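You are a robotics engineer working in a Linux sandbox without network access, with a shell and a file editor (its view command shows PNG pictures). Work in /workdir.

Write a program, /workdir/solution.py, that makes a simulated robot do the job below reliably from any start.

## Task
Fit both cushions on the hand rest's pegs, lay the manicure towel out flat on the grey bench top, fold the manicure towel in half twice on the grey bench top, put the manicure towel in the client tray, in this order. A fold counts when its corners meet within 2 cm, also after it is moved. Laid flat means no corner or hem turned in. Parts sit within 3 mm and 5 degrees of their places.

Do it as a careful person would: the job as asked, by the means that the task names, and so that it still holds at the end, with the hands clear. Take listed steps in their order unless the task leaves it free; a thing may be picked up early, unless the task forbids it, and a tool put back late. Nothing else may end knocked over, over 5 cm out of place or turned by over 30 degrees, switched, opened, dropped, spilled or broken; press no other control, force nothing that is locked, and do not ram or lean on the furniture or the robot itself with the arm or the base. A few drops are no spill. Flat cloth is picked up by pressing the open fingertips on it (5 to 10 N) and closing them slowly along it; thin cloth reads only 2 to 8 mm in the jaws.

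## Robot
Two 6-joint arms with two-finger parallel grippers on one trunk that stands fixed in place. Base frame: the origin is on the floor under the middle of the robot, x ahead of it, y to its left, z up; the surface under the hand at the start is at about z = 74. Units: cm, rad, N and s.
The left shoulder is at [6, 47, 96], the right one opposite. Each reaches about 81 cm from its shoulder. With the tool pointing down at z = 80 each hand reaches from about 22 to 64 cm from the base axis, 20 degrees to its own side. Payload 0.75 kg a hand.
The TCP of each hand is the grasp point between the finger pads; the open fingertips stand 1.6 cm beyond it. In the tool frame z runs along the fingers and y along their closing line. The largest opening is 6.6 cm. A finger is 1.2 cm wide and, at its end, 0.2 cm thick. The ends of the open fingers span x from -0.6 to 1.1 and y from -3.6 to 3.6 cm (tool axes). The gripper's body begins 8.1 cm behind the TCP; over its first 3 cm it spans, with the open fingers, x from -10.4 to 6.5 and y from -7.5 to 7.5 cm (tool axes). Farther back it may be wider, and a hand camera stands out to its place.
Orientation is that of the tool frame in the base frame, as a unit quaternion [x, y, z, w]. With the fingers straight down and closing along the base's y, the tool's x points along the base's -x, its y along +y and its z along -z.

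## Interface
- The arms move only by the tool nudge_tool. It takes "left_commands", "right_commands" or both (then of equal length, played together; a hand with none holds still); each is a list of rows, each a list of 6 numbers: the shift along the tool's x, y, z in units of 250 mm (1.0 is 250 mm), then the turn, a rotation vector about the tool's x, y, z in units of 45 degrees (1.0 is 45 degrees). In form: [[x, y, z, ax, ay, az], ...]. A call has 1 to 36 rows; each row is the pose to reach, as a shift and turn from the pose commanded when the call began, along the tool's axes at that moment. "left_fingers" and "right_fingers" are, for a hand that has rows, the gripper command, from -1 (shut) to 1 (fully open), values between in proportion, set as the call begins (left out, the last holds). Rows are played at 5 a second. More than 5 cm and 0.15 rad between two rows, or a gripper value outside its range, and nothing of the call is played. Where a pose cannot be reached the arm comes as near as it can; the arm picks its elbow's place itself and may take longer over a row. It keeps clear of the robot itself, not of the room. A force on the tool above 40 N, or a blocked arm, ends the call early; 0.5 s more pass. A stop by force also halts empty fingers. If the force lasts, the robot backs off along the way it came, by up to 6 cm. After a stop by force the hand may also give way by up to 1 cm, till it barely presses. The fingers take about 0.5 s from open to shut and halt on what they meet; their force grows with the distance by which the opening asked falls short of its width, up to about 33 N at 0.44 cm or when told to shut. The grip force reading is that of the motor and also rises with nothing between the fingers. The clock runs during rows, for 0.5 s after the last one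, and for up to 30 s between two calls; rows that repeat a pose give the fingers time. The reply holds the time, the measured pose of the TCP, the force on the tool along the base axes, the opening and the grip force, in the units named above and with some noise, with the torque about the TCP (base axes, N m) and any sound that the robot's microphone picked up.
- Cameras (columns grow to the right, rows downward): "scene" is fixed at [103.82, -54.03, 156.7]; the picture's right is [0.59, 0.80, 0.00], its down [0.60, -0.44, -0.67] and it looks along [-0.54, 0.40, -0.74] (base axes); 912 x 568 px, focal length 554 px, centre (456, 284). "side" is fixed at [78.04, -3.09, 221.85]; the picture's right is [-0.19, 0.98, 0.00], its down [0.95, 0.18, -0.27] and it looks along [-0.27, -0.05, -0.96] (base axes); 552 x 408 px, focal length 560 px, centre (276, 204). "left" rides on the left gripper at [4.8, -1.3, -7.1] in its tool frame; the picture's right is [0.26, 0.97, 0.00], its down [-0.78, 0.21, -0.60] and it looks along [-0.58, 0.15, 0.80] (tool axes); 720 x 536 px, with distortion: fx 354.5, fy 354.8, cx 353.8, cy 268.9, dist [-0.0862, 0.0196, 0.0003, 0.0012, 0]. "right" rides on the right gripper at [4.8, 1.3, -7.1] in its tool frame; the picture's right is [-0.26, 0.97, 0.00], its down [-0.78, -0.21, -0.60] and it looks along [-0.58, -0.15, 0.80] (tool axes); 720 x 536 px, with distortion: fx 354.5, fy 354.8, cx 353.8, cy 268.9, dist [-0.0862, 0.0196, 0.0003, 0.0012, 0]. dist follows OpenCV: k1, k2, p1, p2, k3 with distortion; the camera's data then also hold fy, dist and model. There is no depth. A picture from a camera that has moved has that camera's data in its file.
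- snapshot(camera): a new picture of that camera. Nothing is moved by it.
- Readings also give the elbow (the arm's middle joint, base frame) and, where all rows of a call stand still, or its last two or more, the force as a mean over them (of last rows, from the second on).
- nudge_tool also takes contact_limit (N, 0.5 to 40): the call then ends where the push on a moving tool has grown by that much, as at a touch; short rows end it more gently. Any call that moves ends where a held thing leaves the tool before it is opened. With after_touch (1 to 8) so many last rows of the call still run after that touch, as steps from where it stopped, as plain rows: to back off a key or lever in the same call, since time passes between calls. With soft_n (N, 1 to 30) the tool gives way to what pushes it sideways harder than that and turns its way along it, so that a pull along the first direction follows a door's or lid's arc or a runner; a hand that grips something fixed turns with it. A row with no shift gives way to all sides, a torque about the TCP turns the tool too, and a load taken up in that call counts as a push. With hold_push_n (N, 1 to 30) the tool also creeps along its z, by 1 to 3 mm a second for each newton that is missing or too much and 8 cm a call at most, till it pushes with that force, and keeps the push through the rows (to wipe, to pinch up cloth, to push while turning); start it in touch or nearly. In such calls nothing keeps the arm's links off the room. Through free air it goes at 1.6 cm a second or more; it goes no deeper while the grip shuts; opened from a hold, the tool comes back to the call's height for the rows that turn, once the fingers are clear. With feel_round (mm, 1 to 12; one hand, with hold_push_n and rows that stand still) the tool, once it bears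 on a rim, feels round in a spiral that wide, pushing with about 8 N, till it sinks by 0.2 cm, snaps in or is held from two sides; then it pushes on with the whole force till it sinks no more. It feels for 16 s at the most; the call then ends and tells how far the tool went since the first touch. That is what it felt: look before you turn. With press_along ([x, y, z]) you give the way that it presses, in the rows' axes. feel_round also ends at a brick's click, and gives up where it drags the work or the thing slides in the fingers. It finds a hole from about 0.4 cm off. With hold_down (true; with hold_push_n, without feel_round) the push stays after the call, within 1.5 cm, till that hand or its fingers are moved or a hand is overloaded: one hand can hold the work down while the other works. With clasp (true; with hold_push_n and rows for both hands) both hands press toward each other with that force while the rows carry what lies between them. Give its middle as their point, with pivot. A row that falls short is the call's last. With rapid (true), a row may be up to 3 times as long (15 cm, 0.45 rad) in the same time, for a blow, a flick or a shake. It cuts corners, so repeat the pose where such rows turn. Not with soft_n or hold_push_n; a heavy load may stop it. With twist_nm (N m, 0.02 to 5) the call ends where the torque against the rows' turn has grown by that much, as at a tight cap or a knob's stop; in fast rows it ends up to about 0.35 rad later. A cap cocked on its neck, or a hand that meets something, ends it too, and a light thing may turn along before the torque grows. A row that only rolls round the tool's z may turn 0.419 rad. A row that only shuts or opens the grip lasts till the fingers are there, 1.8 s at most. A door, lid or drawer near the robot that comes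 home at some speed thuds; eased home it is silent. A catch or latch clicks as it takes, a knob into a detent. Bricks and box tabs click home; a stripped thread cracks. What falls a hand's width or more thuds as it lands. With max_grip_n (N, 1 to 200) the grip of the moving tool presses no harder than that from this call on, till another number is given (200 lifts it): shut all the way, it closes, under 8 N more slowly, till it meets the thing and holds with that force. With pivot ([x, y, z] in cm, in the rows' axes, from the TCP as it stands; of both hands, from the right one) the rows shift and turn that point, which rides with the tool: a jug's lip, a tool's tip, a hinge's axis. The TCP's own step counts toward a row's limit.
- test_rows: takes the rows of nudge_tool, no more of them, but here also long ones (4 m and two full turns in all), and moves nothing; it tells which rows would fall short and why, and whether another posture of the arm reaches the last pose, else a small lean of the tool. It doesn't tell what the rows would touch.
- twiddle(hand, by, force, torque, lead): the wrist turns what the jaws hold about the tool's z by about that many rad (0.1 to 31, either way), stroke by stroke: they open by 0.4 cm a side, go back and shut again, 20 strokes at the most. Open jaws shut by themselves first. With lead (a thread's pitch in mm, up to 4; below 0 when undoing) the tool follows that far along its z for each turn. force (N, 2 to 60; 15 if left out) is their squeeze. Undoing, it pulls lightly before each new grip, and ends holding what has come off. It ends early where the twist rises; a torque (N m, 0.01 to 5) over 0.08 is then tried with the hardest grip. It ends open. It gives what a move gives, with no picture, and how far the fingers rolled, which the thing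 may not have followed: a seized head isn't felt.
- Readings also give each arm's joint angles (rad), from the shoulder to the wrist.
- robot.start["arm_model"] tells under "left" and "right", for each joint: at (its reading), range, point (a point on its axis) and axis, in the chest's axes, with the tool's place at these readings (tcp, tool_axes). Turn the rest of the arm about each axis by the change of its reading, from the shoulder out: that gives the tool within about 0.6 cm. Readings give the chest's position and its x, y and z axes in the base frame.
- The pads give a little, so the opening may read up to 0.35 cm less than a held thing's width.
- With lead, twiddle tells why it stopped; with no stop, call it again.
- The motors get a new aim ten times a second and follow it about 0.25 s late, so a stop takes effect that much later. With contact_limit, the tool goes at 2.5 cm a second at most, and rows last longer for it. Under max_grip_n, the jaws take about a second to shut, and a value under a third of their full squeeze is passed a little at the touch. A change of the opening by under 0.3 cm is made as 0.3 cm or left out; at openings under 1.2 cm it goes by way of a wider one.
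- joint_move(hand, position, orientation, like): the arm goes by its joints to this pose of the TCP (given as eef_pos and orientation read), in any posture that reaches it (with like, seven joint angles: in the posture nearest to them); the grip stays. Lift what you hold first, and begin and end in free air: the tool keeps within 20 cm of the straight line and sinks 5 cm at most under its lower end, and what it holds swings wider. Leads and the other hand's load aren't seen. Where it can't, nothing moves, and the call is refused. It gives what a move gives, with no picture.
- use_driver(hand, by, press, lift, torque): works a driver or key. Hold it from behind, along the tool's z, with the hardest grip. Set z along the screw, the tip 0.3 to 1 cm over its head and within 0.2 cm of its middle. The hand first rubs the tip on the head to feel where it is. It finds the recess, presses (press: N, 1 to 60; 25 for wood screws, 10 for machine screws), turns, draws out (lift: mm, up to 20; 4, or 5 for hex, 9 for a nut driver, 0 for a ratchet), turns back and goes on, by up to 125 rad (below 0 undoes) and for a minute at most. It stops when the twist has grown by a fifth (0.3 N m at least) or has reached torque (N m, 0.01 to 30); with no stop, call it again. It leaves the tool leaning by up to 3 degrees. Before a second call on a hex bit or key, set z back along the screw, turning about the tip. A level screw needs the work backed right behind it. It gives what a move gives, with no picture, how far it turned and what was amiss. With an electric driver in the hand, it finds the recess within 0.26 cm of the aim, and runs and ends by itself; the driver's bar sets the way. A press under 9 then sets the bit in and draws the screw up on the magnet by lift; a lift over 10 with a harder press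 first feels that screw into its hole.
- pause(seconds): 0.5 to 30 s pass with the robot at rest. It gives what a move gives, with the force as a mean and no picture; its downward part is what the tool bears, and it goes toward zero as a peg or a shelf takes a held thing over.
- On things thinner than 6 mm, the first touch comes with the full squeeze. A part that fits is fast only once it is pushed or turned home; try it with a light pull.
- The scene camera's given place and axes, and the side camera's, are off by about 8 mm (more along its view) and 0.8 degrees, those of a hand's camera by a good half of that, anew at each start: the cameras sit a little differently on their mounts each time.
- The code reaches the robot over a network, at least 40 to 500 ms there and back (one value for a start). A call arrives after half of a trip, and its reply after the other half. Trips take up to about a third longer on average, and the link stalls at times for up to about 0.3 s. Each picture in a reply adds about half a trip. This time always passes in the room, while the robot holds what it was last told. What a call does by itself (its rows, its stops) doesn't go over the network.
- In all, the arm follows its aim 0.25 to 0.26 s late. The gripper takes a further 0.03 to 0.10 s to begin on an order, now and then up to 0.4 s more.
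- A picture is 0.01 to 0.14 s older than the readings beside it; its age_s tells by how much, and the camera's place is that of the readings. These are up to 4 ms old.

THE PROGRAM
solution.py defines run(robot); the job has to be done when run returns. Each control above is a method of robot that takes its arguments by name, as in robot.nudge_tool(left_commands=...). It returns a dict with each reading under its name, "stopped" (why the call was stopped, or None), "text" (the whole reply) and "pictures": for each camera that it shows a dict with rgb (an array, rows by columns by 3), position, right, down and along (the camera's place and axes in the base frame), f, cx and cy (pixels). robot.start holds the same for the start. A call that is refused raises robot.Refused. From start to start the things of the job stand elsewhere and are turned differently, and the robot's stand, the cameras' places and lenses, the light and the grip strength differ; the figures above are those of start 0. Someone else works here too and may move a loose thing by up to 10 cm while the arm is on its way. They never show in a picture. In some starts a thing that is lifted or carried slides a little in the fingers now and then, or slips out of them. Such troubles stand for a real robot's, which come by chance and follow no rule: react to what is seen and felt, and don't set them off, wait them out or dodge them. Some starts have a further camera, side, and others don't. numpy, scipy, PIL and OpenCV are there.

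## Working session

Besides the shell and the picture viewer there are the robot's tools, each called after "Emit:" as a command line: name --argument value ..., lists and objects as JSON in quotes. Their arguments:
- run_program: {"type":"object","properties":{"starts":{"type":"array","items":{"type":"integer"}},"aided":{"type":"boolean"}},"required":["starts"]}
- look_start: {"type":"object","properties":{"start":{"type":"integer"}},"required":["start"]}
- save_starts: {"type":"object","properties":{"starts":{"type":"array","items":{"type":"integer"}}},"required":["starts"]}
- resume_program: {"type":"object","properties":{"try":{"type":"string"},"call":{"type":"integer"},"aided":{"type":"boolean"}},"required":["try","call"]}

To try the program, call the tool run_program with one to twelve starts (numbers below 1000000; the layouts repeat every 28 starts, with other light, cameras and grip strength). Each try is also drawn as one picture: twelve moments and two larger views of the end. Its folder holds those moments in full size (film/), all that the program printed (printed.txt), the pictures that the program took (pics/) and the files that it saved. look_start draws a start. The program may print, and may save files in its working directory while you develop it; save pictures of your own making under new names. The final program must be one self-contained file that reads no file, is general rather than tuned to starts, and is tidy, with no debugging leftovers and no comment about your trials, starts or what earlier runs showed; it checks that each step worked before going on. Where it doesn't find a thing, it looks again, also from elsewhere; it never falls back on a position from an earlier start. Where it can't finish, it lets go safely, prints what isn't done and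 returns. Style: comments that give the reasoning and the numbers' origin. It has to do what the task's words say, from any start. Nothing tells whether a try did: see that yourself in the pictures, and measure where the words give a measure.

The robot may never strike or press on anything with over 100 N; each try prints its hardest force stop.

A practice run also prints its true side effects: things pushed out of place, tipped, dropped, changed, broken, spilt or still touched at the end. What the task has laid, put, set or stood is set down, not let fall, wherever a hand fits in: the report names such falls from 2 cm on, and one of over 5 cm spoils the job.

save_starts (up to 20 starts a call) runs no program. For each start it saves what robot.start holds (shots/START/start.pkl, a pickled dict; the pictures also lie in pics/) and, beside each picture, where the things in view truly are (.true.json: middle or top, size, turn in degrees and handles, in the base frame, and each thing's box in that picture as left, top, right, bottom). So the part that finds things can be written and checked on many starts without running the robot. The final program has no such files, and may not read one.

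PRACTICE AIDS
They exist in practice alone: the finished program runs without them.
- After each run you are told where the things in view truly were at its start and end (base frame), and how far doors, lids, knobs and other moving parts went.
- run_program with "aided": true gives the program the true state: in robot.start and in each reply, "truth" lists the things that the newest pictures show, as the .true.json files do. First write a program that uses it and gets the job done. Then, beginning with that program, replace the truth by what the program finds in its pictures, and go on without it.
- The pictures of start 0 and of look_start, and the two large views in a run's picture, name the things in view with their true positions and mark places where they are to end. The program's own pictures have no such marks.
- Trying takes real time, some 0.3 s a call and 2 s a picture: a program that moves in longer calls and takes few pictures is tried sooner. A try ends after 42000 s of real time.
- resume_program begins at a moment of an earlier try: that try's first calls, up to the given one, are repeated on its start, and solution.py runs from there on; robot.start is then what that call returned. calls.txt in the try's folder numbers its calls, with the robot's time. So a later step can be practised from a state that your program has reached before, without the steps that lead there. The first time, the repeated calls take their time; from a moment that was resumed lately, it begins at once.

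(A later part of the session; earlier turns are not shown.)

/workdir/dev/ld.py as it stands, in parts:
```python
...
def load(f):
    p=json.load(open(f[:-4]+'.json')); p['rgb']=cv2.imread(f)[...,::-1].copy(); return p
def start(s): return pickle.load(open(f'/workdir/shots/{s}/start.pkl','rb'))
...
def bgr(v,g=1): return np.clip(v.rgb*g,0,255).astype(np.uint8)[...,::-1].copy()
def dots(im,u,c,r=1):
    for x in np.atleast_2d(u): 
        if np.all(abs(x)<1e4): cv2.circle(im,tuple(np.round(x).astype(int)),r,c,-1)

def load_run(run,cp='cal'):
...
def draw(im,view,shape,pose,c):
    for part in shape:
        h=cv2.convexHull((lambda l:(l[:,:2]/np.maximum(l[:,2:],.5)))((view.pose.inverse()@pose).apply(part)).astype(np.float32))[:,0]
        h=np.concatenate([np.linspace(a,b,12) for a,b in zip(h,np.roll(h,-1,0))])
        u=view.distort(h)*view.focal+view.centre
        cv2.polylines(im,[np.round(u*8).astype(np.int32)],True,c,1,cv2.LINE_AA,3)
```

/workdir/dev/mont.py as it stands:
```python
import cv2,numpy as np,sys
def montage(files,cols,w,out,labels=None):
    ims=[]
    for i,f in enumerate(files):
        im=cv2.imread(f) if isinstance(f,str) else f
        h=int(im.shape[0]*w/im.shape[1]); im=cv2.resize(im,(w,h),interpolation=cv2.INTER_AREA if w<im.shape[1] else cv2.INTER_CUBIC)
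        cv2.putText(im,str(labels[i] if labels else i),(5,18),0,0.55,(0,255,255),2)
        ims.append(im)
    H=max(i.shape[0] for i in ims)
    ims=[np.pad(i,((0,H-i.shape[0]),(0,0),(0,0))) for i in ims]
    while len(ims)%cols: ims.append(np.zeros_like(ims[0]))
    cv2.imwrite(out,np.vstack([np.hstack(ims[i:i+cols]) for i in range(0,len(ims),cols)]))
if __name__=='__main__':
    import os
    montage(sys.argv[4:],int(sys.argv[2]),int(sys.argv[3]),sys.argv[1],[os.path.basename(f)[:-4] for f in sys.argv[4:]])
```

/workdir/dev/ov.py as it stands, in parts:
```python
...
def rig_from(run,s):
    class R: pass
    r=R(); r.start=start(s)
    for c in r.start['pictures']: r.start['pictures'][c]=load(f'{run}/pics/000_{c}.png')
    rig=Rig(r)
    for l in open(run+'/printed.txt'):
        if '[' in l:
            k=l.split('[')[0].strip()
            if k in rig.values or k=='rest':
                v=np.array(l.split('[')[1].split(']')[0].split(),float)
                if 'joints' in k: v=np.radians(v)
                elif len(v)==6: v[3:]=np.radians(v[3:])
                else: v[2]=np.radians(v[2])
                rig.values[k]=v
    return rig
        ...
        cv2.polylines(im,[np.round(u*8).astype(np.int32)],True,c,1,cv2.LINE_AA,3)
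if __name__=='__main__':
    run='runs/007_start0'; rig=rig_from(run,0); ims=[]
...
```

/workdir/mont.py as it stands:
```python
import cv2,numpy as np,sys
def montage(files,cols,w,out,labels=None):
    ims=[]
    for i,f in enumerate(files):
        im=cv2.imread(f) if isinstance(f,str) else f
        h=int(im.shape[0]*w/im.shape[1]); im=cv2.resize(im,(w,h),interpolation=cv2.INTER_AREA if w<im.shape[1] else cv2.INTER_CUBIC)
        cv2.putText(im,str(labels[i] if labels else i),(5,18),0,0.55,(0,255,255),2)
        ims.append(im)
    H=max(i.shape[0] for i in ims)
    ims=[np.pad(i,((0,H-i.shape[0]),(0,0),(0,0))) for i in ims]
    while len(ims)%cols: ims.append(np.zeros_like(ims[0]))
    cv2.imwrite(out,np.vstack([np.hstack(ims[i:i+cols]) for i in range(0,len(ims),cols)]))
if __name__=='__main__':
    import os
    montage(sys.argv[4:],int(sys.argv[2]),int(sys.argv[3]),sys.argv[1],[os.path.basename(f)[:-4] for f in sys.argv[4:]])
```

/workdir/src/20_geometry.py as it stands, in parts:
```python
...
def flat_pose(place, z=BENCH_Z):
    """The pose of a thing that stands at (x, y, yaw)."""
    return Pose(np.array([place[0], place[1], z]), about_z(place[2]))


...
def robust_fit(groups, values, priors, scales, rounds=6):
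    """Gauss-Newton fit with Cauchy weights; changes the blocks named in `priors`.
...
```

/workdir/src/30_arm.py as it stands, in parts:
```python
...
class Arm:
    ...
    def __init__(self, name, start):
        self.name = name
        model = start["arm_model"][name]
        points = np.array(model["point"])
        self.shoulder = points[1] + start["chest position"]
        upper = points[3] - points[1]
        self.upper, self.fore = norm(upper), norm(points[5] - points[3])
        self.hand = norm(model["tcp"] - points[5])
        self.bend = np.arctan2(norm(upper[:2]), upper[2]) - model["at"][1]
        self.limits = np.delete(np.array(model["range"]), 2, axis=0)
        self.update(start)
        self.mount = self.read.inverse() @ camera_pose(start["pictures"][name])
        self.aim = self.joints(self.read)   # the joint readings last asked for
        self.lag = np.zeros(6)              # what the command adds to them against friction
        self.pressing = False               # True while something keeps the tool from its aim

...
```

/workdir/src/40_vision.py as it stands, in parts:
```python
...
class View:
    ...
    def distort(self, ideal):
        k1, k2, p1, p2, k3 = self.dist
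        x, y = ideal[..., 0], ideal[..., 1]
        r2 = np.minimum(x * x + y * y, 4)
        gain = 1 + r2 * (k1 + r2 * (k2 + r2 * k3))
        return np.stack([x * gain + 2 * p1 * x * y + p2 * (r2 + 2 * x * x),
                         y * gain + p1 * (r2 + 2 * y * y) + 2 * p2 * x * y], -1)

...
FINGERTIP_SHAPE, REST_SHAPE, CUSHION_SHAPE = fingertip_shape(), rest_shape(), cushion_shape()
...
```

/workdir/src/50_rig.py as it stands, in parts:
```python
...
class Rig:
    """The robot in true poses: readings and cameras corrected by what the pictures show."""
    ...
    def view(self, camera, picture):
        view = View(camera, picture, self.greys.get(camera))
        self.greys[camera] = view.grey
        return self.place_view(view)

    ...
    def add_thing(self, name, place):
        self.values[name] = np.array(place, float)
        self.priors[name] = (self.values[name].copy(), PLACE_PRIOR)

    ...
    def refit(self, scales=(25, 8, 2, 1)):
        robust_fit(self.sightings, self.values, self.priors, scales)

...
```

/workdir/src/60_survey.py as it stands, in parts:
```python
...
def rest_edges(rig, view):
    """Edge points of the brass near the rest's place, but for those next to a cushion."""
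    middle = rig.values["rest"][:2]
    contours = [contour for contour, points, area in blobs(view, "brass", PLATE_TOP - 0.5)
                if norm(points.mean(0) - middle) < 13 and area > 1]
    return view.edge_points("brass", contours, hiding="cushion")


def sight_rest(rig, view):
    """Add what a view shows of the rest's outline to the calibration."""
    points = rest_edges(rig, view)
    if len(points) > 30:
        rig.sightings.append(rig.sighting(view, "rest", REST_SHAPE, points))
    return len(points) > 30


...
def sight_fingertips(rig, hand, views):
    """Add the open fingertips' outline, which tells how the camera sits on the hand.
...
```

Emit:
run_program --starts '[0,1,3,7,10,25]' --aided true

```text
start 0: the program crashed; ended at 67 s after 51 calls; force stops 0; side effects: tw cushion is still touched; picture: runs/011_start0/film.png
truly, at the start (base frame, cm): cushion middle [41.9, 29.2, 75.8], turned 138.0 degrees; cushion middle [49.0, 9.1, 75.8], turned -28.0 degrees; manicure towel middle [46.2, -9.8, 76.1], its own corners [[46.4, -2.0, 74.1], [36.1, -8.7, 74.1], [50.8, -13.9, 74.4], [48.3, -3.2, 77.5]], 23% lying open; grey bench top top [63.0, -10.0, 74.0], turned -90.0 degrees; tray top [50.3, -44.0, 74.4], turned -98.0 degrees; hand rest middle [59.0, 24.5, 77.1], turned -90.0 degrees; client tray middle [50.3, -44.0, 75.1], turned -98.0 degrees
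truly, at the end (base frame, cm): cushion middle [41.9, 29.2, 75.8], turned 138.0 degrees; cushion middle [59.0, 19.9, 82.1], turned -90.0 degrees; manicure towel middle [46.2, -9.8, 76.1], its own corners [[46.4, -2.0, 74.1], [36.1, -8.7, 74.1], [50.8, -13.9, 74.4], [48.3, -3.2, 77.5]], 23% lying open; grey bench top top [63.0, -10.0, 74.0], turned -90.0 degrees; tray top [50.3, -44.0, 74.4], turned -98.0 degrees; hand rest middle [59.0, 24.5, 77.1], turned -90.0 degrees; client tray middle [50.3, -44.0, 75.1], turned -98.0 degrees
left joints [ 0.15 -0.28  0.18  2.09  0.81  1.02  0.38 -0.61]; left [-0.14 -0.34  0.15 -0.01 -0.04  0.14]; right joints [ 2.08 -0.21  0.15 -4.43 -1.78 -0.48  0.36 -0.38]; right [-0.02 -0.37  1.21  0.17 -0.2  -0.01]; scene [ 0.17  0.05 -0.25 -0.1   0.46  0.13]; side [ 0.15 -0.04 -0.41  0.04  0.47 -0.13]; rest [ 59.01  25.24 -89.52]; res [0.15 0.13 0.54 0.22 0.31 0.09 0.51 0.22 0.2  0.44 0.16 0.67 0.2  0.15 0.11 0.19]
== checkpoint cal call 30
Traceback (most recent call last):
  File "solution.py", line 1085, in run
    fit_cushions(rig)
    ~~~~~~~~~~~~^^^^^
  File "solution.py", line 1026, in fit_cushions
    push_on_pegs(rig, seat, pick_cushion(rig, seat, seated), seated)
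    ~~~~~~~~~~~~^^^^^^^^^^^^^^^^^^^^^^^^^^^^^^^^^^^^^^^^^^^^^^^^^^^^
  File "solution.py", line 988, in push_on_pegs
    if not peck(rig, home):
           ~~~~^^^^^^^^^^^
  File "solution.py", line 967, in peck
    log("  over", rig.pose("left").p - home.p, end=" ")  # DEBUG
    ~~~^^^^^^^^^^^^^^^^^^^^^^^^^^^^^^^^^^^^^^^^^^^^^^^^
TypeError: log() got an unexpected keyword argument 'end'

start 1: the program crashed; ended at 87 s after 50 calls; force stops 0; side effects: tw cushion is still touched; picture: runs/011_start1/film.png
truly, at the start (base frame, cm): cushion middle [37.7, 29.3, 75.8], turned -80.0 degrees; cushion middle [32.2, 17.8, 75.8], turned 97.0 degrees; manicure towel middle [41.0, -19.2, 76.0], its own corners [[39.1, -11.8, 74.1], [30.5, -22.7, 75.0], [48.6, -20.8, 74.1], [40.2, -11.8, 75.8]], 25% lying open; grey bench top top [53.0, -15.0, 74.0], turned -90.0 degrees; tray top [53.2, -54.3, 74.4], turned -70.0 degrees; hand rest middle [49.0, 19.5, 77.1], turned -90.0 degrees
truly, at the end (base frame, cm): cushion middle [37.7, 29.3, 75.8], turned -80.0 degrees; cushion middle [49.1, 28.1, 84.0], turned -91.0 degrees; manicure towel middle [41.0, -19.2, 76.0], its own corners [[39.1, -11.8, 74.1], [30.5, -22.7, 75.0], [48.6, -20.8, 74.1], [40.2, -11.8, 75.8]], 25% lying open; grey bench top top [53.0, -15.0, 74.0], turned -90.0 degrees; tray top [53.2, -54.3, 74.4], turned -70.0 degrees; hand rest middle [49.0, 19.5, 77.1], turned -90.0 degrees; client tray middle [53.2, -54.3, 75.1], turned -70.0 degrees
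left joints [ 1.31 -0.25  0.1   0.38  1.41 -1.18  0.06 -0.16]; left [ 0.1   0.12 -0.23  0.   -0.08  0.35]; right joints [-0.88 -0.79  0.65  3.59 -2.22  1.37  0.53 -0.27]; right [-0.31  0.39 -0.89  0.48 -0.4   0.29]; scene [ 0.23  0.41  0.23 -0.74  0.41 -0.24]; side [ 0.27  0.09 -0.04 -0.19  0.6  -0.01]; rest [ 49.22  20.44 -88.75]; res [0.15 0.2  0.16 0.24 0.15 0.22 0.29 0.15 0.38 0.18 0.15 0.23 0.11 0.14 0.27 0.17 0.29 0.14]
== checkpoint cal call 34
FAILED the hand rest is not where it was
Traceback (most recent call last):
  File "solution.py", line 1085, in run
    fit_cushions(rig)
    ~~~~~~~~~~~~^^^^^
  File "solution.py", line 1026, in fit_cushions
    push_on_pegs(rig, seat, pick_cushion(rig, seat, seated), seated)
    ~~~~~~~~~~~~^^^^^^^^^^^^^^^^^^^^^^^^^^^^^^^^^^^^^^^^^^^^^^^^^^^^
  File "solution.py", line 981, in push_on_pegs
    raise Failed("the hand rest is not where it was")
<run_path>.Failed: the hand rest is not where it was

start 3: the program crashed; ended at 74 s after 49 calls; force stops 0; side effects: tw cushion is still touched; picture: runs/011_start3/film.png
truly, at the start (base frame, cm): cushion middle [37.2, 23.8, 75.8], turned -175.0 degrees; cushion middle [33.6, 1.0, 75.8], turned -16.0 degrees; manicure towel middle [45.5, -15.5, 76.0], its own corners [[45.3, -5.8, 74.1], [34.8, -14.6, 74.1], [51.1, -20.8, 74.1], [48.4, -7.6, 74.3]], 27% lying open; grey bench top top [53.0, -15.0, 74.0], turned -90.0 degrees; tray top [47.4, -48.6, 74.4], turned -72.0 degrees; hand rest middle [49.0, 19.5, 77.1], turned -90.0 degrees; client tray middle [47.4, -48.6, 75.1], turned -72.0 degrees
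truly, at the end (base frame, cm): cushion middle [48.9, 28.2, 83.7], turned 89.0 degrees; cushion middle [33.6, 1.0, 75.8], turned -16.0 degrees; manicure towel middle [45.5, -15.5, 76.0], its own corners [[45.3, -5.8, 74.1], [34.8, -14.6, 74.1], [51.1, -20.8, 74.1], [48.4, -7.6, 74.3]], 27% lying open; grey bench top top [53.0, -15.0, 74.0], turned -90.0 degrees; tray top [47.4, -48.6, 74.4], turned -72.0 degrees; hand rest middle [49.0, 19.5, 77.1], turned -90.0 degrees; client tray middle [47.4, -48.6, 75.1], turned -72.0 degrees
left joints [ 0.58  0.4  -1.21 -0.85 -0.23 -2.33  0.02 -0.86]; left [-0.27  0.24  0.38  0.17 -0.06 -0.34]; right joints [-0.05 -0.47  0.51 -1.88  0.19 -0.33  0.36 -0.57]; right [-0.15  0.19  0.63  0.41 -0.29 -0.25]; scene [-0.12 -0.18 -0.03  0.36 -0.28 -0.11]; side [ 0.07  0.08  0.03 -0.23  0.18  0.07]; rest [ 49.82  19.46 -89.9 ]; res [0.3  0.32 0.18 0.29 0.32 0.31 0.39 0.14 0.34 0.4  0.42 0.44 0.14 0.15 0.33 0.11 0.24 0.13]
== checkpoint cal call 34
FAILED the hand rest is not where it was
Traceback (most recent call last):
  File "solution.py", line 1085, in run
    fit_cushions(rig)
    ~~~~~~~~~~~~^^^^^
  File "solution.py", line 1026, in fit_cushions
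    push_on_pegs(rig, seat, pick_cushion(rig, seat, seated), seated)
    ~~~~~~~~~~~~^^^^^^^^^^^^^^^^^^^^^^^^^^^^^^^^^^^^^^^^^^^^^^^^^^^^
  File "solution.py", line 981, in push_on_pegs
    raise Failed("the hand rest is not where it was")
<run_path>.Failed: the hand rest is not where it was

start 7: the program crashed; ended at 71 s after 50 calls; force stops 0; side effects: tw cushion is still touched; picture: runs/011_start7/film.png
truly, at the start (base frame, cm): cushion middle [32.0, 28.7, 75.8], turned -72.0 degrees; cushion middle [36.6, 6.5, 75.8], turned -4.0 degrees; manicure towel middle [37.4, -17.9, 76.1], its own corners [[38.6, -9.6, 74.1], [26.7, -15.4, 75.0], [45.4, -26.3, 74.1], [40.7, -11.5, 76.3]], 26% lying open; grey bench top top [48.0, -10.0, 74.0], turned -90.0 degrees; tray top [48.5, -47.3, 74.4], turned -93.0 degrees; hand rest middle [44.0, 24.5, 77.1], turned -90.0 degrees
truly, at the end (base frame, cm): cushion middle [32.0, 28.7, 75.8], turned -72.0 degrees; cushion middle [43.6, 34.7, 83.4], turned -89.0 degrees; manicure towel middle [37.4, -17.9, 76.1], its own corners [[38.6, -9.6, 74.1], [26.7, -15.4, 75.0], [45.4, -26.3, 74.1], [40.7, -11.5, 76.3]], 26% lying open; grey bench top top [48.0, -10.0, 74.0], turned -90.0 degrees; tray top [48.5, -47.3, 74.4], turned -93.0 degrees; hand rest middle [44.0, 24.5, 77.1], turned -90.0 degrees; client tray middle [48.5, -47.3, 75.1], turned -93.0 degrees
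left joints [-0.77 -0.73  0.9  -0.12  0.33  3.42  0.96 -0.47]; left [ 0.06 -0.27 -0.2   0.34  0.02  0.12]; right joints [ 2.8   0.36 -0.74 -3.57 -0.62  3.58  0.17 -0.61]; right [-0.24  0.39 -0.52 -0.04 -0.01  0.05]; scene [ 0.45 -0.13 -0.21  0.05  0.42 -0.38]; side [ 0.12 -0.15  0.15  0.41  0.29 -0.06]; rest [42.84 25.72 90.2 ]; res [2.1  0.87 0.84 1.3  1.21 0.92 0.63 2.41 0.11 1.46 0.82 0.27 0.4  0.31 0.31 0.08 0.15 0.21]
== checkpoint cal call 34
FAILED the hand rest is not where it was
Traceback (most recent call last):
  File "solution.py", line 1085, in run
    fit_cushions(rig)
    ~~~~~~~~~~~~^^^^^
  File "solution.py", line 1026, in fit_cushions
    push_on_pegs(rig, seat, pick_cushion(rig, seat, seated), seated)
    ~~~~~~~~~~~~^^^^^^^^^^^^^^^^^^^^^^^^^^^^^^^^^^^^^^^^^^^^^^^^^^^^
  File "solution.py", line 981, in push_on_pegs
    raise Failed("the hand rest is not where it was")
<run_path>.Failed: the hand rest is not where it was

start 10: the program crashed; ended at 66 s after 52 calls; force stops 0; side effects: tw cushion is still touched; picture: runs/011_start10/film.png
truly, at the start (base frame, cm): cushion middle [33.8, 27.3, 75.8], turned -94.0 degrees; cushion middle [39.4, 15.3, 75.8], turned 106.0 degrees; manicure towel middle [40.9, -7.5, 75.9], its own corners [[38.9, -1.0, 74.2], [31.4, -12.8, 75.7], [49.2, -8.7, 74.1], [38.9, -0.5, 75.6]], 25% lying open; grey bench top top [53.0, -5.0, 74.0], turned -90.0 degrees; tray top [51.6, -31.2, 74.4], turned -94.0 degrees; hand rest middle [49.0, 29.5, 77.1], turned -90.0 degrees
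truly, at the end (base frame, cm): cushion middle [33.8, 27.3, 75.8], turned -94.0 degrees; cushion middle [49.0, 38.0, 84.1], turned 90.0 degrees; manicure towel middle [40.9, -7.5, 75.9], its own corners [[38.9, -1.0, 74.2], [31.4, -12.8, 75.7], [49.2, -8.7, 74.1], [38.9, -0.5, 75.6]], 25% lying open; grey bench top top [53.0, -5.0, 74.0], turned -90.0 degrees; tray top [51.6, -31.2, 74.4], turned -94.0 degrees; hand rest middle [49.0, 29.5, 77.1], turned -90.0 degrees; client tray middle [51.6, -31.2, 75.1], turned -94.0 degrees
left joints [-1.07  0.23 -0.75  3.32  0.5   2.48  0.12 -0.64]; left [-0.08  0.17  0.62  0.    0.06  0.2 ]; right joints [-1.04 -0.27  0.31  0.98  1.94  0.29  0.37 -0.4 ]; right [ 0.18 -0.09 -0.35  0.28 -0.11  0.09]; scene [-0.41  0.06 -0.1  -0.08 -0.61  0.25]; side [-0.03  0.12 -0.29 -0.21  0.04  0.08]; rest [49.28 29.54 89.78]; res [0.3  0.5  0.46 0.11 0.66 0.2  0.42 0.37 0.19 0.37 0.43 0.32 0.34 0.19 0.29 0.1  0.11 0.19]
== checkpoint cal call 34
FAILED the hand rest is not where it was
Traceback (most recent call last):
  File "solution.py", line 1085, in run
    fit_cushions(rig)
    ~~~~~~~~~~~~^^^^^
  File "solution.py", line 1026, in fit_cushions
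    push_on_pegs(rig, seat, pick_cushion(rig, seat, seated), seated)
    ~~~~~~~~~~~~^^^^^^^^^^^^^^^^^^^^^^^^^^^^^^^^^^^^^^^^^^^^^^^^^^^^
  File "solution.py", line 981, in push_on_pegs
    raise Failed("the hand rest is not where it was")
<run_path>.Failed: the hand rest is not where it was

start 25: the program crashed; ended at 82 s after 53 calls; force stops 0; side effects: tw cushion is still touched; picture: runs/011_start25/film.png
truly, at the start (base frame, cm): cushion middle [30.7, 44.5, 75.8], turned -107.0 degrees; cushion middle [31.0, 23.9, 75.8], turned -79.0 degrees; manicure towel middle [41.4, -10.0, 76.0], its own corners [[43.5, -3.9, 74.1], [31.5, -8.3, 74.1], [47.4, -16.0, 74.1], [43.8, -3.2, 76.6]], 23% lying open; grey bench top top [53.0, -5.0, 74.0], turned -90.0 degrees; tray top [46.9, -34.2, 74.4], turned -62.0 degrees; hand rest middle [49.0, 29.5, 77.1], turned -90.0 degrees; client tray middle [46.9, -34.2, 75.1], turned -62.0 degrees
truly, at the end (base frame, cm): cushion middle [48.8, 38.1, 83.7], turned 89.0 degrees; cushion middle [31.0, 23.9, 75.8], turned -79.0 degrees; manicure towel middle [41.4, -10.0, 76.0], its own corners [[43.5, -3.9, 74.1], [31.5, -8.3, 74.1], [47.4, -16.0, 74.1], [43.8, -3.2, 76.6]], 23% lying open; grey bench top top [53.0, -5.0, 74.0], turned -90.0 degrees; tray top [46.9, -34.2, 74.4], turned -62.0 degrees; hand rest middle [49.0, 29.5, 77.1], turned -90.0 degrees; client tray middle [46.9, -34.2, 75.1], turned -62.0 degrees
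left joints [-0.38  0.27 -0.69  3.19 -1.06 -2.7   0.49 -0.79]; left [-0.    0.24 -0.11  0.27  0.79  0.16]; right joints [-1.2  -0.79  0.42  2.6  -0.9  -0.63  0.48 -0.27]; right [ 0.17  0.35  0.74  0.27 -0.14  0.39]; scene [ 0.2   0.34 -0.55 -0.69  0.61  0.13]; side [ 0.1  -0.04  0.1   0.07  0.24 -0.06]; rest [ 49.94  29.99 -89.49]; res [0.4  0.79 0.2  0.2  0.59 0.18 0.17 0.49 0.21 0.27 0.24 0.26 0.42 0.21 0.31 0.2  0.25 0.2 ]
== checkpoint cal call 34
FAILED the hand rest is not where it was
Traceback (most recent call last):
  File "solution.py", line 1085, in run
    fit_cushions(rig)
    ~~~~~~~~~~~~^^^^^
  File "solution.py", line 1026, in fit_cushions
    push_on_pegs(rig, seat, pick_cushion(rig, seat, seated), seated)
    ~~~~~~~~~~~~^^^^^^^^^^^^^^^^^^^^^^^^^^^^^^^^^^^^^^^^^^^^^^^^^^^^
  File "solution.py", line 981, in push_on_pegs
    raise Failed("the hand rest is not where it was")
<run_path>.Failed: the hand rest is not where it was
```

```bash
cd /workdir; for s in 0 1 3 7 10 25; do echo "-- $s"; sed 's/  */ /g; s/np.float64//g' runs/011_start$s/log.txt | cut -c1-100; done
```

```text
-- 0
rest misfit 0.9480609204535335
-- 1
rest misfit inf
-- 3
rest misfit inf
-- 7
rest misfit inf
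-- 10
rest misfit inf
-- 25
rest misfit inf
```

```bash
cd /workdir && cat > dev/a6.py <<'E'
from ld import *
run=sys.argv[1]; rig,L=load_run(run); ims=[]
for l in L[:int(sys.argv[2])]:
    v=rig.view(l['camera'],load(l['file'])); im=bgr(v,1.2)
    draw(im,v,REST_SHAPE,flat_pose(rig.values['rest']),(255,0,0)); dots(im,v.distort(rest_edges(rig,v))*v.focal+v.centre,(0,0,255))
    r=[t for t in (l['truth'] or []) if t['name']=='hand rest']; print(l['n'],r and (r[0]['centre'],r[0]['yaw']),end=' ')
    cv2.imwrite(f'v/o{len(ims)}.png',im[:400,130:630]); ims.append(f'v/o{len(ims)}.png')
montage(ims,5,380,'v/a.png')
E
python3 dev/a6.py runs/011_start7 10
```

```text
3 ([44.0, 24.5, 77.1], -90.0) 5 ([44.0, 24.5, 77.1], -90.0) 7 ([44.0, 24.5, 77.1], -90.0) 9 ([44.0, 24.5, 77.1], -90.0) 11 ([44.0, 24.5, 77.1], -90.0) 13 ([44.0, 24.5, 77.1], -90.0) 15 ([44.0, 24.5, 77.1], -90.0) 17 ([44.0, 24.5, 77.1], -90.0) 19 ([44.0, 24.5, 77.1], -90.0) 21 ([44.0, 24.5, 77.1], -90.0) 
```

View /workdir/v/a.png

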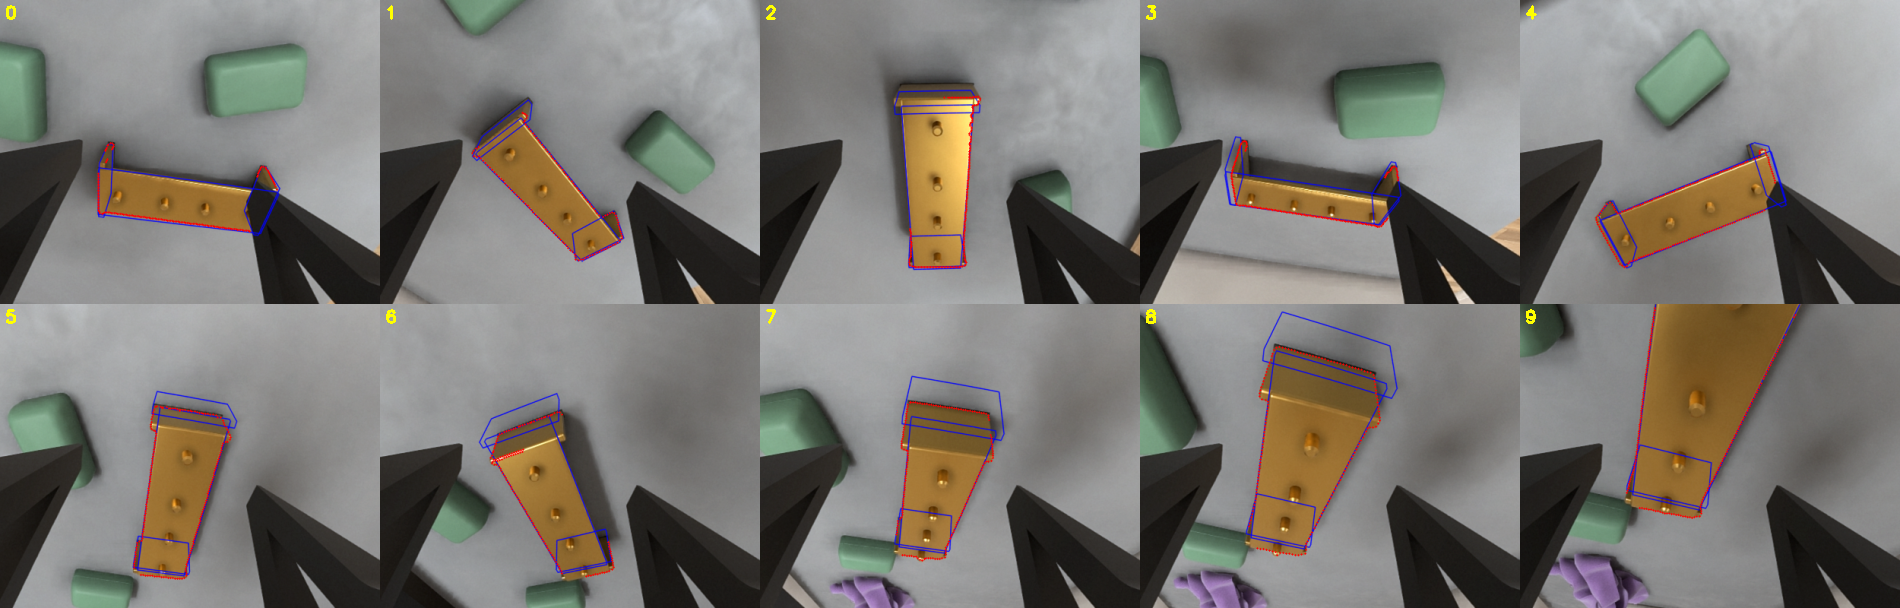

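```bash
cd /workdir && cat > dev/a7.py <<'E'
from ld import *
def replay(run,s,verbose=True):
    class R: pass
    r=R(); r.start=start(s)
    for c in list(r.start['pictures']): r.start['pictures'][c]=load(f'{run}/pics/000_{c}.png')
    rig=Rig(r); _,L=load_run(run)
    place=next(p for p in map(spot_rest,rig.first_views) if p is not None); rig.add_thing('rest',place); print('spot',place)
    views=[]
    for l in L[:8]:
        views.append(rig.view('left',load(l['file']))); sight_rest(rig,views[-1])
        if len(views)==1: rig.refit((25,8)); print('first',rig.values['rest'])
    sight_fingertips(rig,'left',views)
    return rig
if __name__=='__main__':
    rig=replay('runs/011_start7',7)
    for sc in (25,25,25,25,8,8,8,2,1):
        robust_fit(rig.sightings,rig.values,rig.priors,(sc,),rounds=3); print(sc,rig.values['rest'],np.degrees(rig.values['left joints']),np.array([np.percentile(abs(f(rig.values,sc)),85) for _,f in rig.sightings]).round(0))
E
python3 dev/a7.py
```

```text
spot [44.63 24.69  1.55]
first [44.23 26.12  1.63]
25 [43.54 26.71  1.61] [-0.06  0.01  0.22  0.63  0.59  1.13  0.67 -0.05] [ 2.  2.  7.  5.  4.  6. 10. 26.  5.]
25 [43.49 26.79  1.61] [-0.06  0.01  0.25  0.64  0.66  1.08  0.67 -0.05] [ 3.  2.  7.  5.  4.  6. 10. 26.  5.]
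25 [43.54 26.71  1.61] [-0.06  0.01  0.22  0.63  0.6   1.12  0.67 -0.05] [ 2.  2.  7.  5.  4.  6. 10. 26.  5.]
25 [43.49 26.79  1.61] [-0.06  0.01  0.25  0.64  0.66  1.08  0.67 -0.05] [ 3.  2.  7.  5.  4.  6. 10. 26.  5.]
8 [43.42 26.59  1.6 ] [-0.05 -0.27  0.52  0.5   0.36  2.12  0.57 -0.1 ] [ 3.  2.  4.  4.  4.  8. 10. 25.  1.]
8 [43.42 26.59  1.6 ] [-0.07 -0.26  0.52  0.5   0.37  2.12  0.57 -0.11] [ 3.  2.  4.  4.  4.  8. 10. 25.  1.]
8 [43.42 26.6   1.6 ] [-0.05 -0.27  0.52  0.5   0.36  2.12  0.57 -0.1 ] [ 3.  2.  4.  4.  4.  8.  9. 25.  1.]
2 [43.36 26.26  1.59] [-0.04 -1.13  1.56  0.16 -0.54  3.    0.75  0.19] [ 2.  1.  2.  4.  4.  4.  9. 23.  0.]
1 [43.24 26.16  1.59] [-0.03 -1.67  2.35 -0.07 -1.11  3.27  1.01  0.36] [ 2.  1.  2.  4.  5.  4. 10. 22.  0.]
```

```bash
cd /workdir && ls && ls src dev runs && wc -l src/*.py && cat b.sh && cat src/10_head.py src/20_geometry.py src/30_arm.py
```

```text
__pycache__
b.sh
dev
last.sh
mont.py
pics
runs
shots
show_truth.py
solution.py
src
start0
v
dev:
a1.py
a2.py
a3.py
a4.py
a5.py
a6.py
a7.py
col.py
e1.py
e2.py
e3.py
e4.py
err1.pkl
err1.py
err2.py
fing.py
fing2.py
fitrest0.py
h.py
kin.py
ld.py
lib0.py
mont.py
ov.py
sq.py
t1.py
t_spot.py
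vis0.py
vis1.py

runs:
003_start0
004_start0
005_start12
005_start2
005_start9
006_start0
006_start21
006_start4
007_start0
007_start21
007_start4
008_start0
008_start1
008_start10
008_start12
008_start2
008_start20
008_start25
008_start3
008_start5
008_start6
008_start7
008_start9
009_start0
009_start3
010_start0
011_start0
011_start1
011_start10
011_start25
011_start3
011_start7

src:
10_head.py
20_geometry.py
30_arm.py
40_vision.py
50_rig.py
60_survey.py
70_cushions.py
   31 src/10_head.py
  148 src/20_geometry.py
   79 src/30_arm.py
  176 src/40_vision.py
  223 src/50_rig.py
  159 src/60_survey.py
  220 src/70_cushions.py
 1036 total
#!/bin/bash
cd /workdir; cat src/[1-9]*.py "$@" > solution.py; python3 -m py_compile solution.py
"""Fit two cushions on a hand rest, spread a towel, fold it twice and put it in the tray.

Units are cm, rad and N unless a name says degrees; all places are in the base frame.
"""
from collections import namedtuple

import cv2
import numpy as np
from scipy.ndimage import gaussian_filter1d, map_coordinates
from scipy.spatial.transform import Rotation

HANDS = ("left", "right")
BENCH_Z = 74.0          # given height of the work surface
MAX_OPENING = 6.6       # given
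TIP = np.array([0.35, 0.0, 1.6])    # the middle between the fingertips, in the tool frame

# Sizes of the things, measured in close pictures of them.
REST_HALF = (9.0, 3.2)  # half length and half width over the legs
PLATE_TOP = 5.0         # the plate's height over the bench
PEG_HEIGHT = 1.2
SEAT_OFFSET = 4.5       # from the rest's middle to the middle of each pair of pegs
CUSHION = (8.6, 5.2, 3.6)
TOWEL_LONG, TOWEL_SHORT = 36.0, 26.0
TRAY_HALF = (11.0, 14.0)
TRAY_RIM, TRAY_FLOOR = 2.2, 0.4


class Failed(Exception):
    """A step did not work; the text says what was seen."""


# ---------------------------------------------------------------- geometry

UP = np.array([0.0, 0.0, 1.0])


class Pose(namedtuple("Pose", "p R")):
    """A place and a rotation matrix."""

    def __matmul__(self, other):
        return Pose(self.p + self.R @ other.p, self.R @ other.R)

    def inverse(self):
        return Pose(-self.R.T @ self.p, self.R.T)

    def apply(self, points):
        return np.asarray(points, float) @ self.R.T + self.p

    def shifted(self, by):
        return Pose(self.p + by, self.R)

    def towards(self, other, share):
        turn = rotvec(self.R.T @ other.R)
        return Pose(self.p + share * (other.p - self.p), self.R @ rotation(share * turn))


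def rotation(vector):
    return cv2.Rodrigues(np.asarray(vector, float))[0]


def rotvec(matrix):
    return Rotation.from_matrix(matrix).as_rotvec()


def about_y(angle):
    c, s = np.cos(angle), np.sin(angle)
    return np.array([[c, 0, s], [0, 1, 0], [-s, 0, c]])


def about_z(angle):
    c, s = np.cos(angle), np.sin(angle)
    return np.array([[c, -s, 0], [s, c, 0], [0, 0, 1]])


def small_pose(six):
    """The pose given by a shift and a rotation vector."""
    return Pose(np.asarray(six[:3], float), rotation(six[3:]))


def flat_pose(place, z=BENCH_Z):
    """The pose of a thing that stands at (x, y, yaw)."""
    return Pose(np.array([place[0], place[1], z]), about_z(place[2]))


def tool_axes(heading, lean=0.0):
    """Fingers down, then leaning by `lean` toward `heading`, the way the hand camera looks.

    The closing line stays level, so both fingertips meet a level surface together.
    """
    return about_z(heading) @ about_y(np.pi - lean)


def tip_pose(point, axes):
    """The TCP pose that puts the middle between the fingertips at a point."""
    return Pose(np.asarray(point, float) - axes @ TIP, axes)


def at_height(xy, height):
    return np.array([xy[0], xy[1], BENCH_Z + height])


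def norm(vector):
    return np.linalg.norm(vector, axis=-1)


def unit(vector):
    return vector / np.maximum(norm(vector), 1e-9)[..., None]


def direction(angle):
    return np.array([np.cos(angle), np.sin(angle)])


def angle_of(vector):
    return np.arctan2(vector[1], vector[0])


def wrap(angle, period=2 * np.pi):
    return (angle + period / 2) % period - period / 2


def grid(*axes):
    return np.stack(np.meshgrid(*axes, indexing="ij"), -1).reshape(-1, len(axes)).astype(float)


def box_distance(points, half):
    """Signed distance of points from a box round the origin."""
    beyond = np.abs(points) - half
    return norm(np.maximum(beyond, 0)) + np.minimum(beyond.max(-1), 0)


def hull_distance(corners, points):
    """Signed distance of 2-D points from the convex hull of some corners."""
    hull = corners[cv2.convexHull(corners.astype(np.float32), returnPoints=False)[:, 0]]
    edges = np.roll(hull, -1, 0) - hull
    normals = unit(np.c_[edges[:, 1], -edges[:, 0]])
    return (points @ normals.T - (hull * normals).sum(1)).max(1)


def robust_fit(groups, values, priors, scales, rounds=6):
    """Gauss-Newton fit with Cauchy weights; changes the blocks named in `priors`.

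    groups: (names, function) pairs, the function giving residuals for `values`.
    priors: name -> (mean, spread).  scales: the residual sizes still trusted, coarse to fine.
    """
    span, size = {}, 0
    for name in priors:
        span[name] = slice(size, size + len(values[name]))
        size += len(values[name])
    mean = np.concatenate([np.broadcast_to(priors[n][0], len(values[n])) for n in priors])
    spread = np.concatenate([np.broadcast_to(priors[n][1], len(values[n])) for n in priors])
    for scale in scales:
        for _ in range(rounds):
            now = np.concatenate([values[n] for n in priors])
            normal, slope = np.diag(spread ** -2.0), (now - mean) / spread ** 2
            for names, function in groups:
                misfit = function(values, scale)
                columns, jacobian = [], []
                for name in (n for n in names if n in span):
                    for k in range(len(values[name])):
                        nudged = values[name].copy()
                        nudged[k] += 1e-5
                        change = (function({**values, name: nudged}, scale) - misfit) / 1e-5
                        jacobian.append(np.where(np.abs(change) < 1e4, change, 0))
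                        columns.append(span[name].start + k)
                if not columns or not len(misfit):
                    continue
                # Points of one outline share their errors: it counts as 20 points at most.
                weight = min(1, 20 / len(misfit)) / (scale ** 2 + misfit ** 2)
                jacobian = np.array(jacobian)
                normal[np.ix_(columns, columns)] += (jacobian * weight) @ jacobian.T
                slope[columns] += (jacobian * weight) @ misfit
            step = -np.linalg.solve(normal, slope)
            for name in priors:
                values[name] = values[name] + step[span[name]]
            if step @ normal @ step < 0.01:
                break


# ---------------------------------------------------------------- the arms

# How far each joint (waist to wrist roll) stays behind its command, a little under the dead
# band that the joint readings show, so that making up for it does not overshoot.
FRICTION = np.array([0.0025, 0.016, 0.004, 0.002, 0.003, 0.002])
ROW_SHIFT, ROW_TURN = 3.2, 0.10     # the limits of 5 cm and 0.15 rad, less room for FRICTION
MAX_ROWS = 36


class Arm:
    """Closed-form kinematics of one arm, and the state of its command."""

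    def __init__(self, name, start):
        self.name = name
        model = start["arm_model"][name]
        points = np.array(model["point"])
        self.shoulder = points[1] + start["chest position"]
        upper = points[3] - points[1]
        self.upper, self.fore = norm(upper), norm(points[5] - points[3])
        self.hand = norm(model["tcp"] - points[5])
        self.bend = np.arctan2(norm(upper[:2]), upper[2]) - model["at"][1]
        self.limits = np.delete(np.array(model["range"]), 2, axis=0)
        self.update(start)
        self.mount = self.read.inverse() @ camera_pose(start["pictures"][name])
        self.aim = self.joints(self.read)   # the joint readings last asked for
        self.lag = np.zeros(6)              # what the command adds to them against friction
        self.pressing = False               # True while something keeps the tool from its aim

    def update(self, reply):
        self.read = Pose(np.array(reply[self.name + "_eef_pos"]),
                         Rotation.from_quat(reply[self.name + "_orientation"]).as_matrix())
        self.opening = reply[self.name + "_opening"]
        self.force = np.array(reply[self.name + "_wrist_force"])

    def links(self, q):
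        """Elbow, wrist and tool pose at joint angles q."""
        plane = about_z(q[0])
        elbow = self.shoulder + self.upper * plane @ about_y(q[1] + self.bend)[:, 2]
        forearm = plane @ about_y(q[1] + q[2])
        wrist = elbow + self.fore * forearm[:, 2]
        axes = forearm @ about_z(q[3]) @ about_y(q[4]) @ about_z(q[5])
        return elbow, wrist, Pose(wrist + self.hand * axes[:, 2], axes)

    def pose_at(self, q):
        return self.links(q)[2]

    def joints(self, pose):
        """Joint angles for a pose, elbow up; the arm is stretched toward one out of reach."""
        to_wrist = pose.p - self.hand * pose.R[:, 2] - self.shoulder
        span = min(norm(to_wrist), self.upper + self.fore - 1e-6)
        slope = np.arctan2(norm(to_wrist[:2]), to_wrist[2])
        spread = (self.upper ** 2 - self.fore ** 2) / span
        upper = slope - np.arccos(np.clip((span + spread) / (2 * self.upper), -1, 1))
        fore = slope + np.arccos(np.clip((span - spread) / (2 * self.fore), -1, 1))
        waist, shoulder = angle_of(to_wrist), upper - self.bend
        wrist = (about_z(waist) @ about_y(fore)).T @ pose.R
        return np.array([waist, shoulder, fore - shoulder, angle_of(wrist[:2, 2]),
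                         np.arccos(np.clip(wrist[2, 2], -1, 1)),
                         np.arctan2(wrist[2, 1], -wrist[2, 0])])

    def joint_errors(self, q, errors):
        """True minus read joint angles: six offsets, and sag of shoulder and elbow."""
        reach = np.sin(q[1] + self.bend) * self.upper + np.sin(q[1] + q[2]) * self.fore
        return errors[:6] + np.array([0, errors[6], errors[7], 0, 0, 0]) * (reach - 50) / 50

    def true_pose(self, read, errors):
        q = self.joints(read)
        return self.pose_at(q + self.joint_errors(q, errors))

    def ease(self, pose):
        """How comfortably the arm holds a pose: below 0 it cannot, from 1 on with room to spare."""
        q = self.joints(pose)
        stretch = self.upper + self.fore - norm(pose.p - self.hand * pose.R[:, 2] - self.shoulder)
        room = np.minimum(q - self.limits[:, 0], self.limits[:, 1] - q).min()
        # Near a straight wrist (q[4] = 0) the forearm would have to spin, so that is kept off.
        return min((stretch - 1.0) / 3.0, (room - 0.15) / 0.2, (q[4] - 0.2) / 0.3,
                   (1.9 - abs(q[3])) / 0.6)
```

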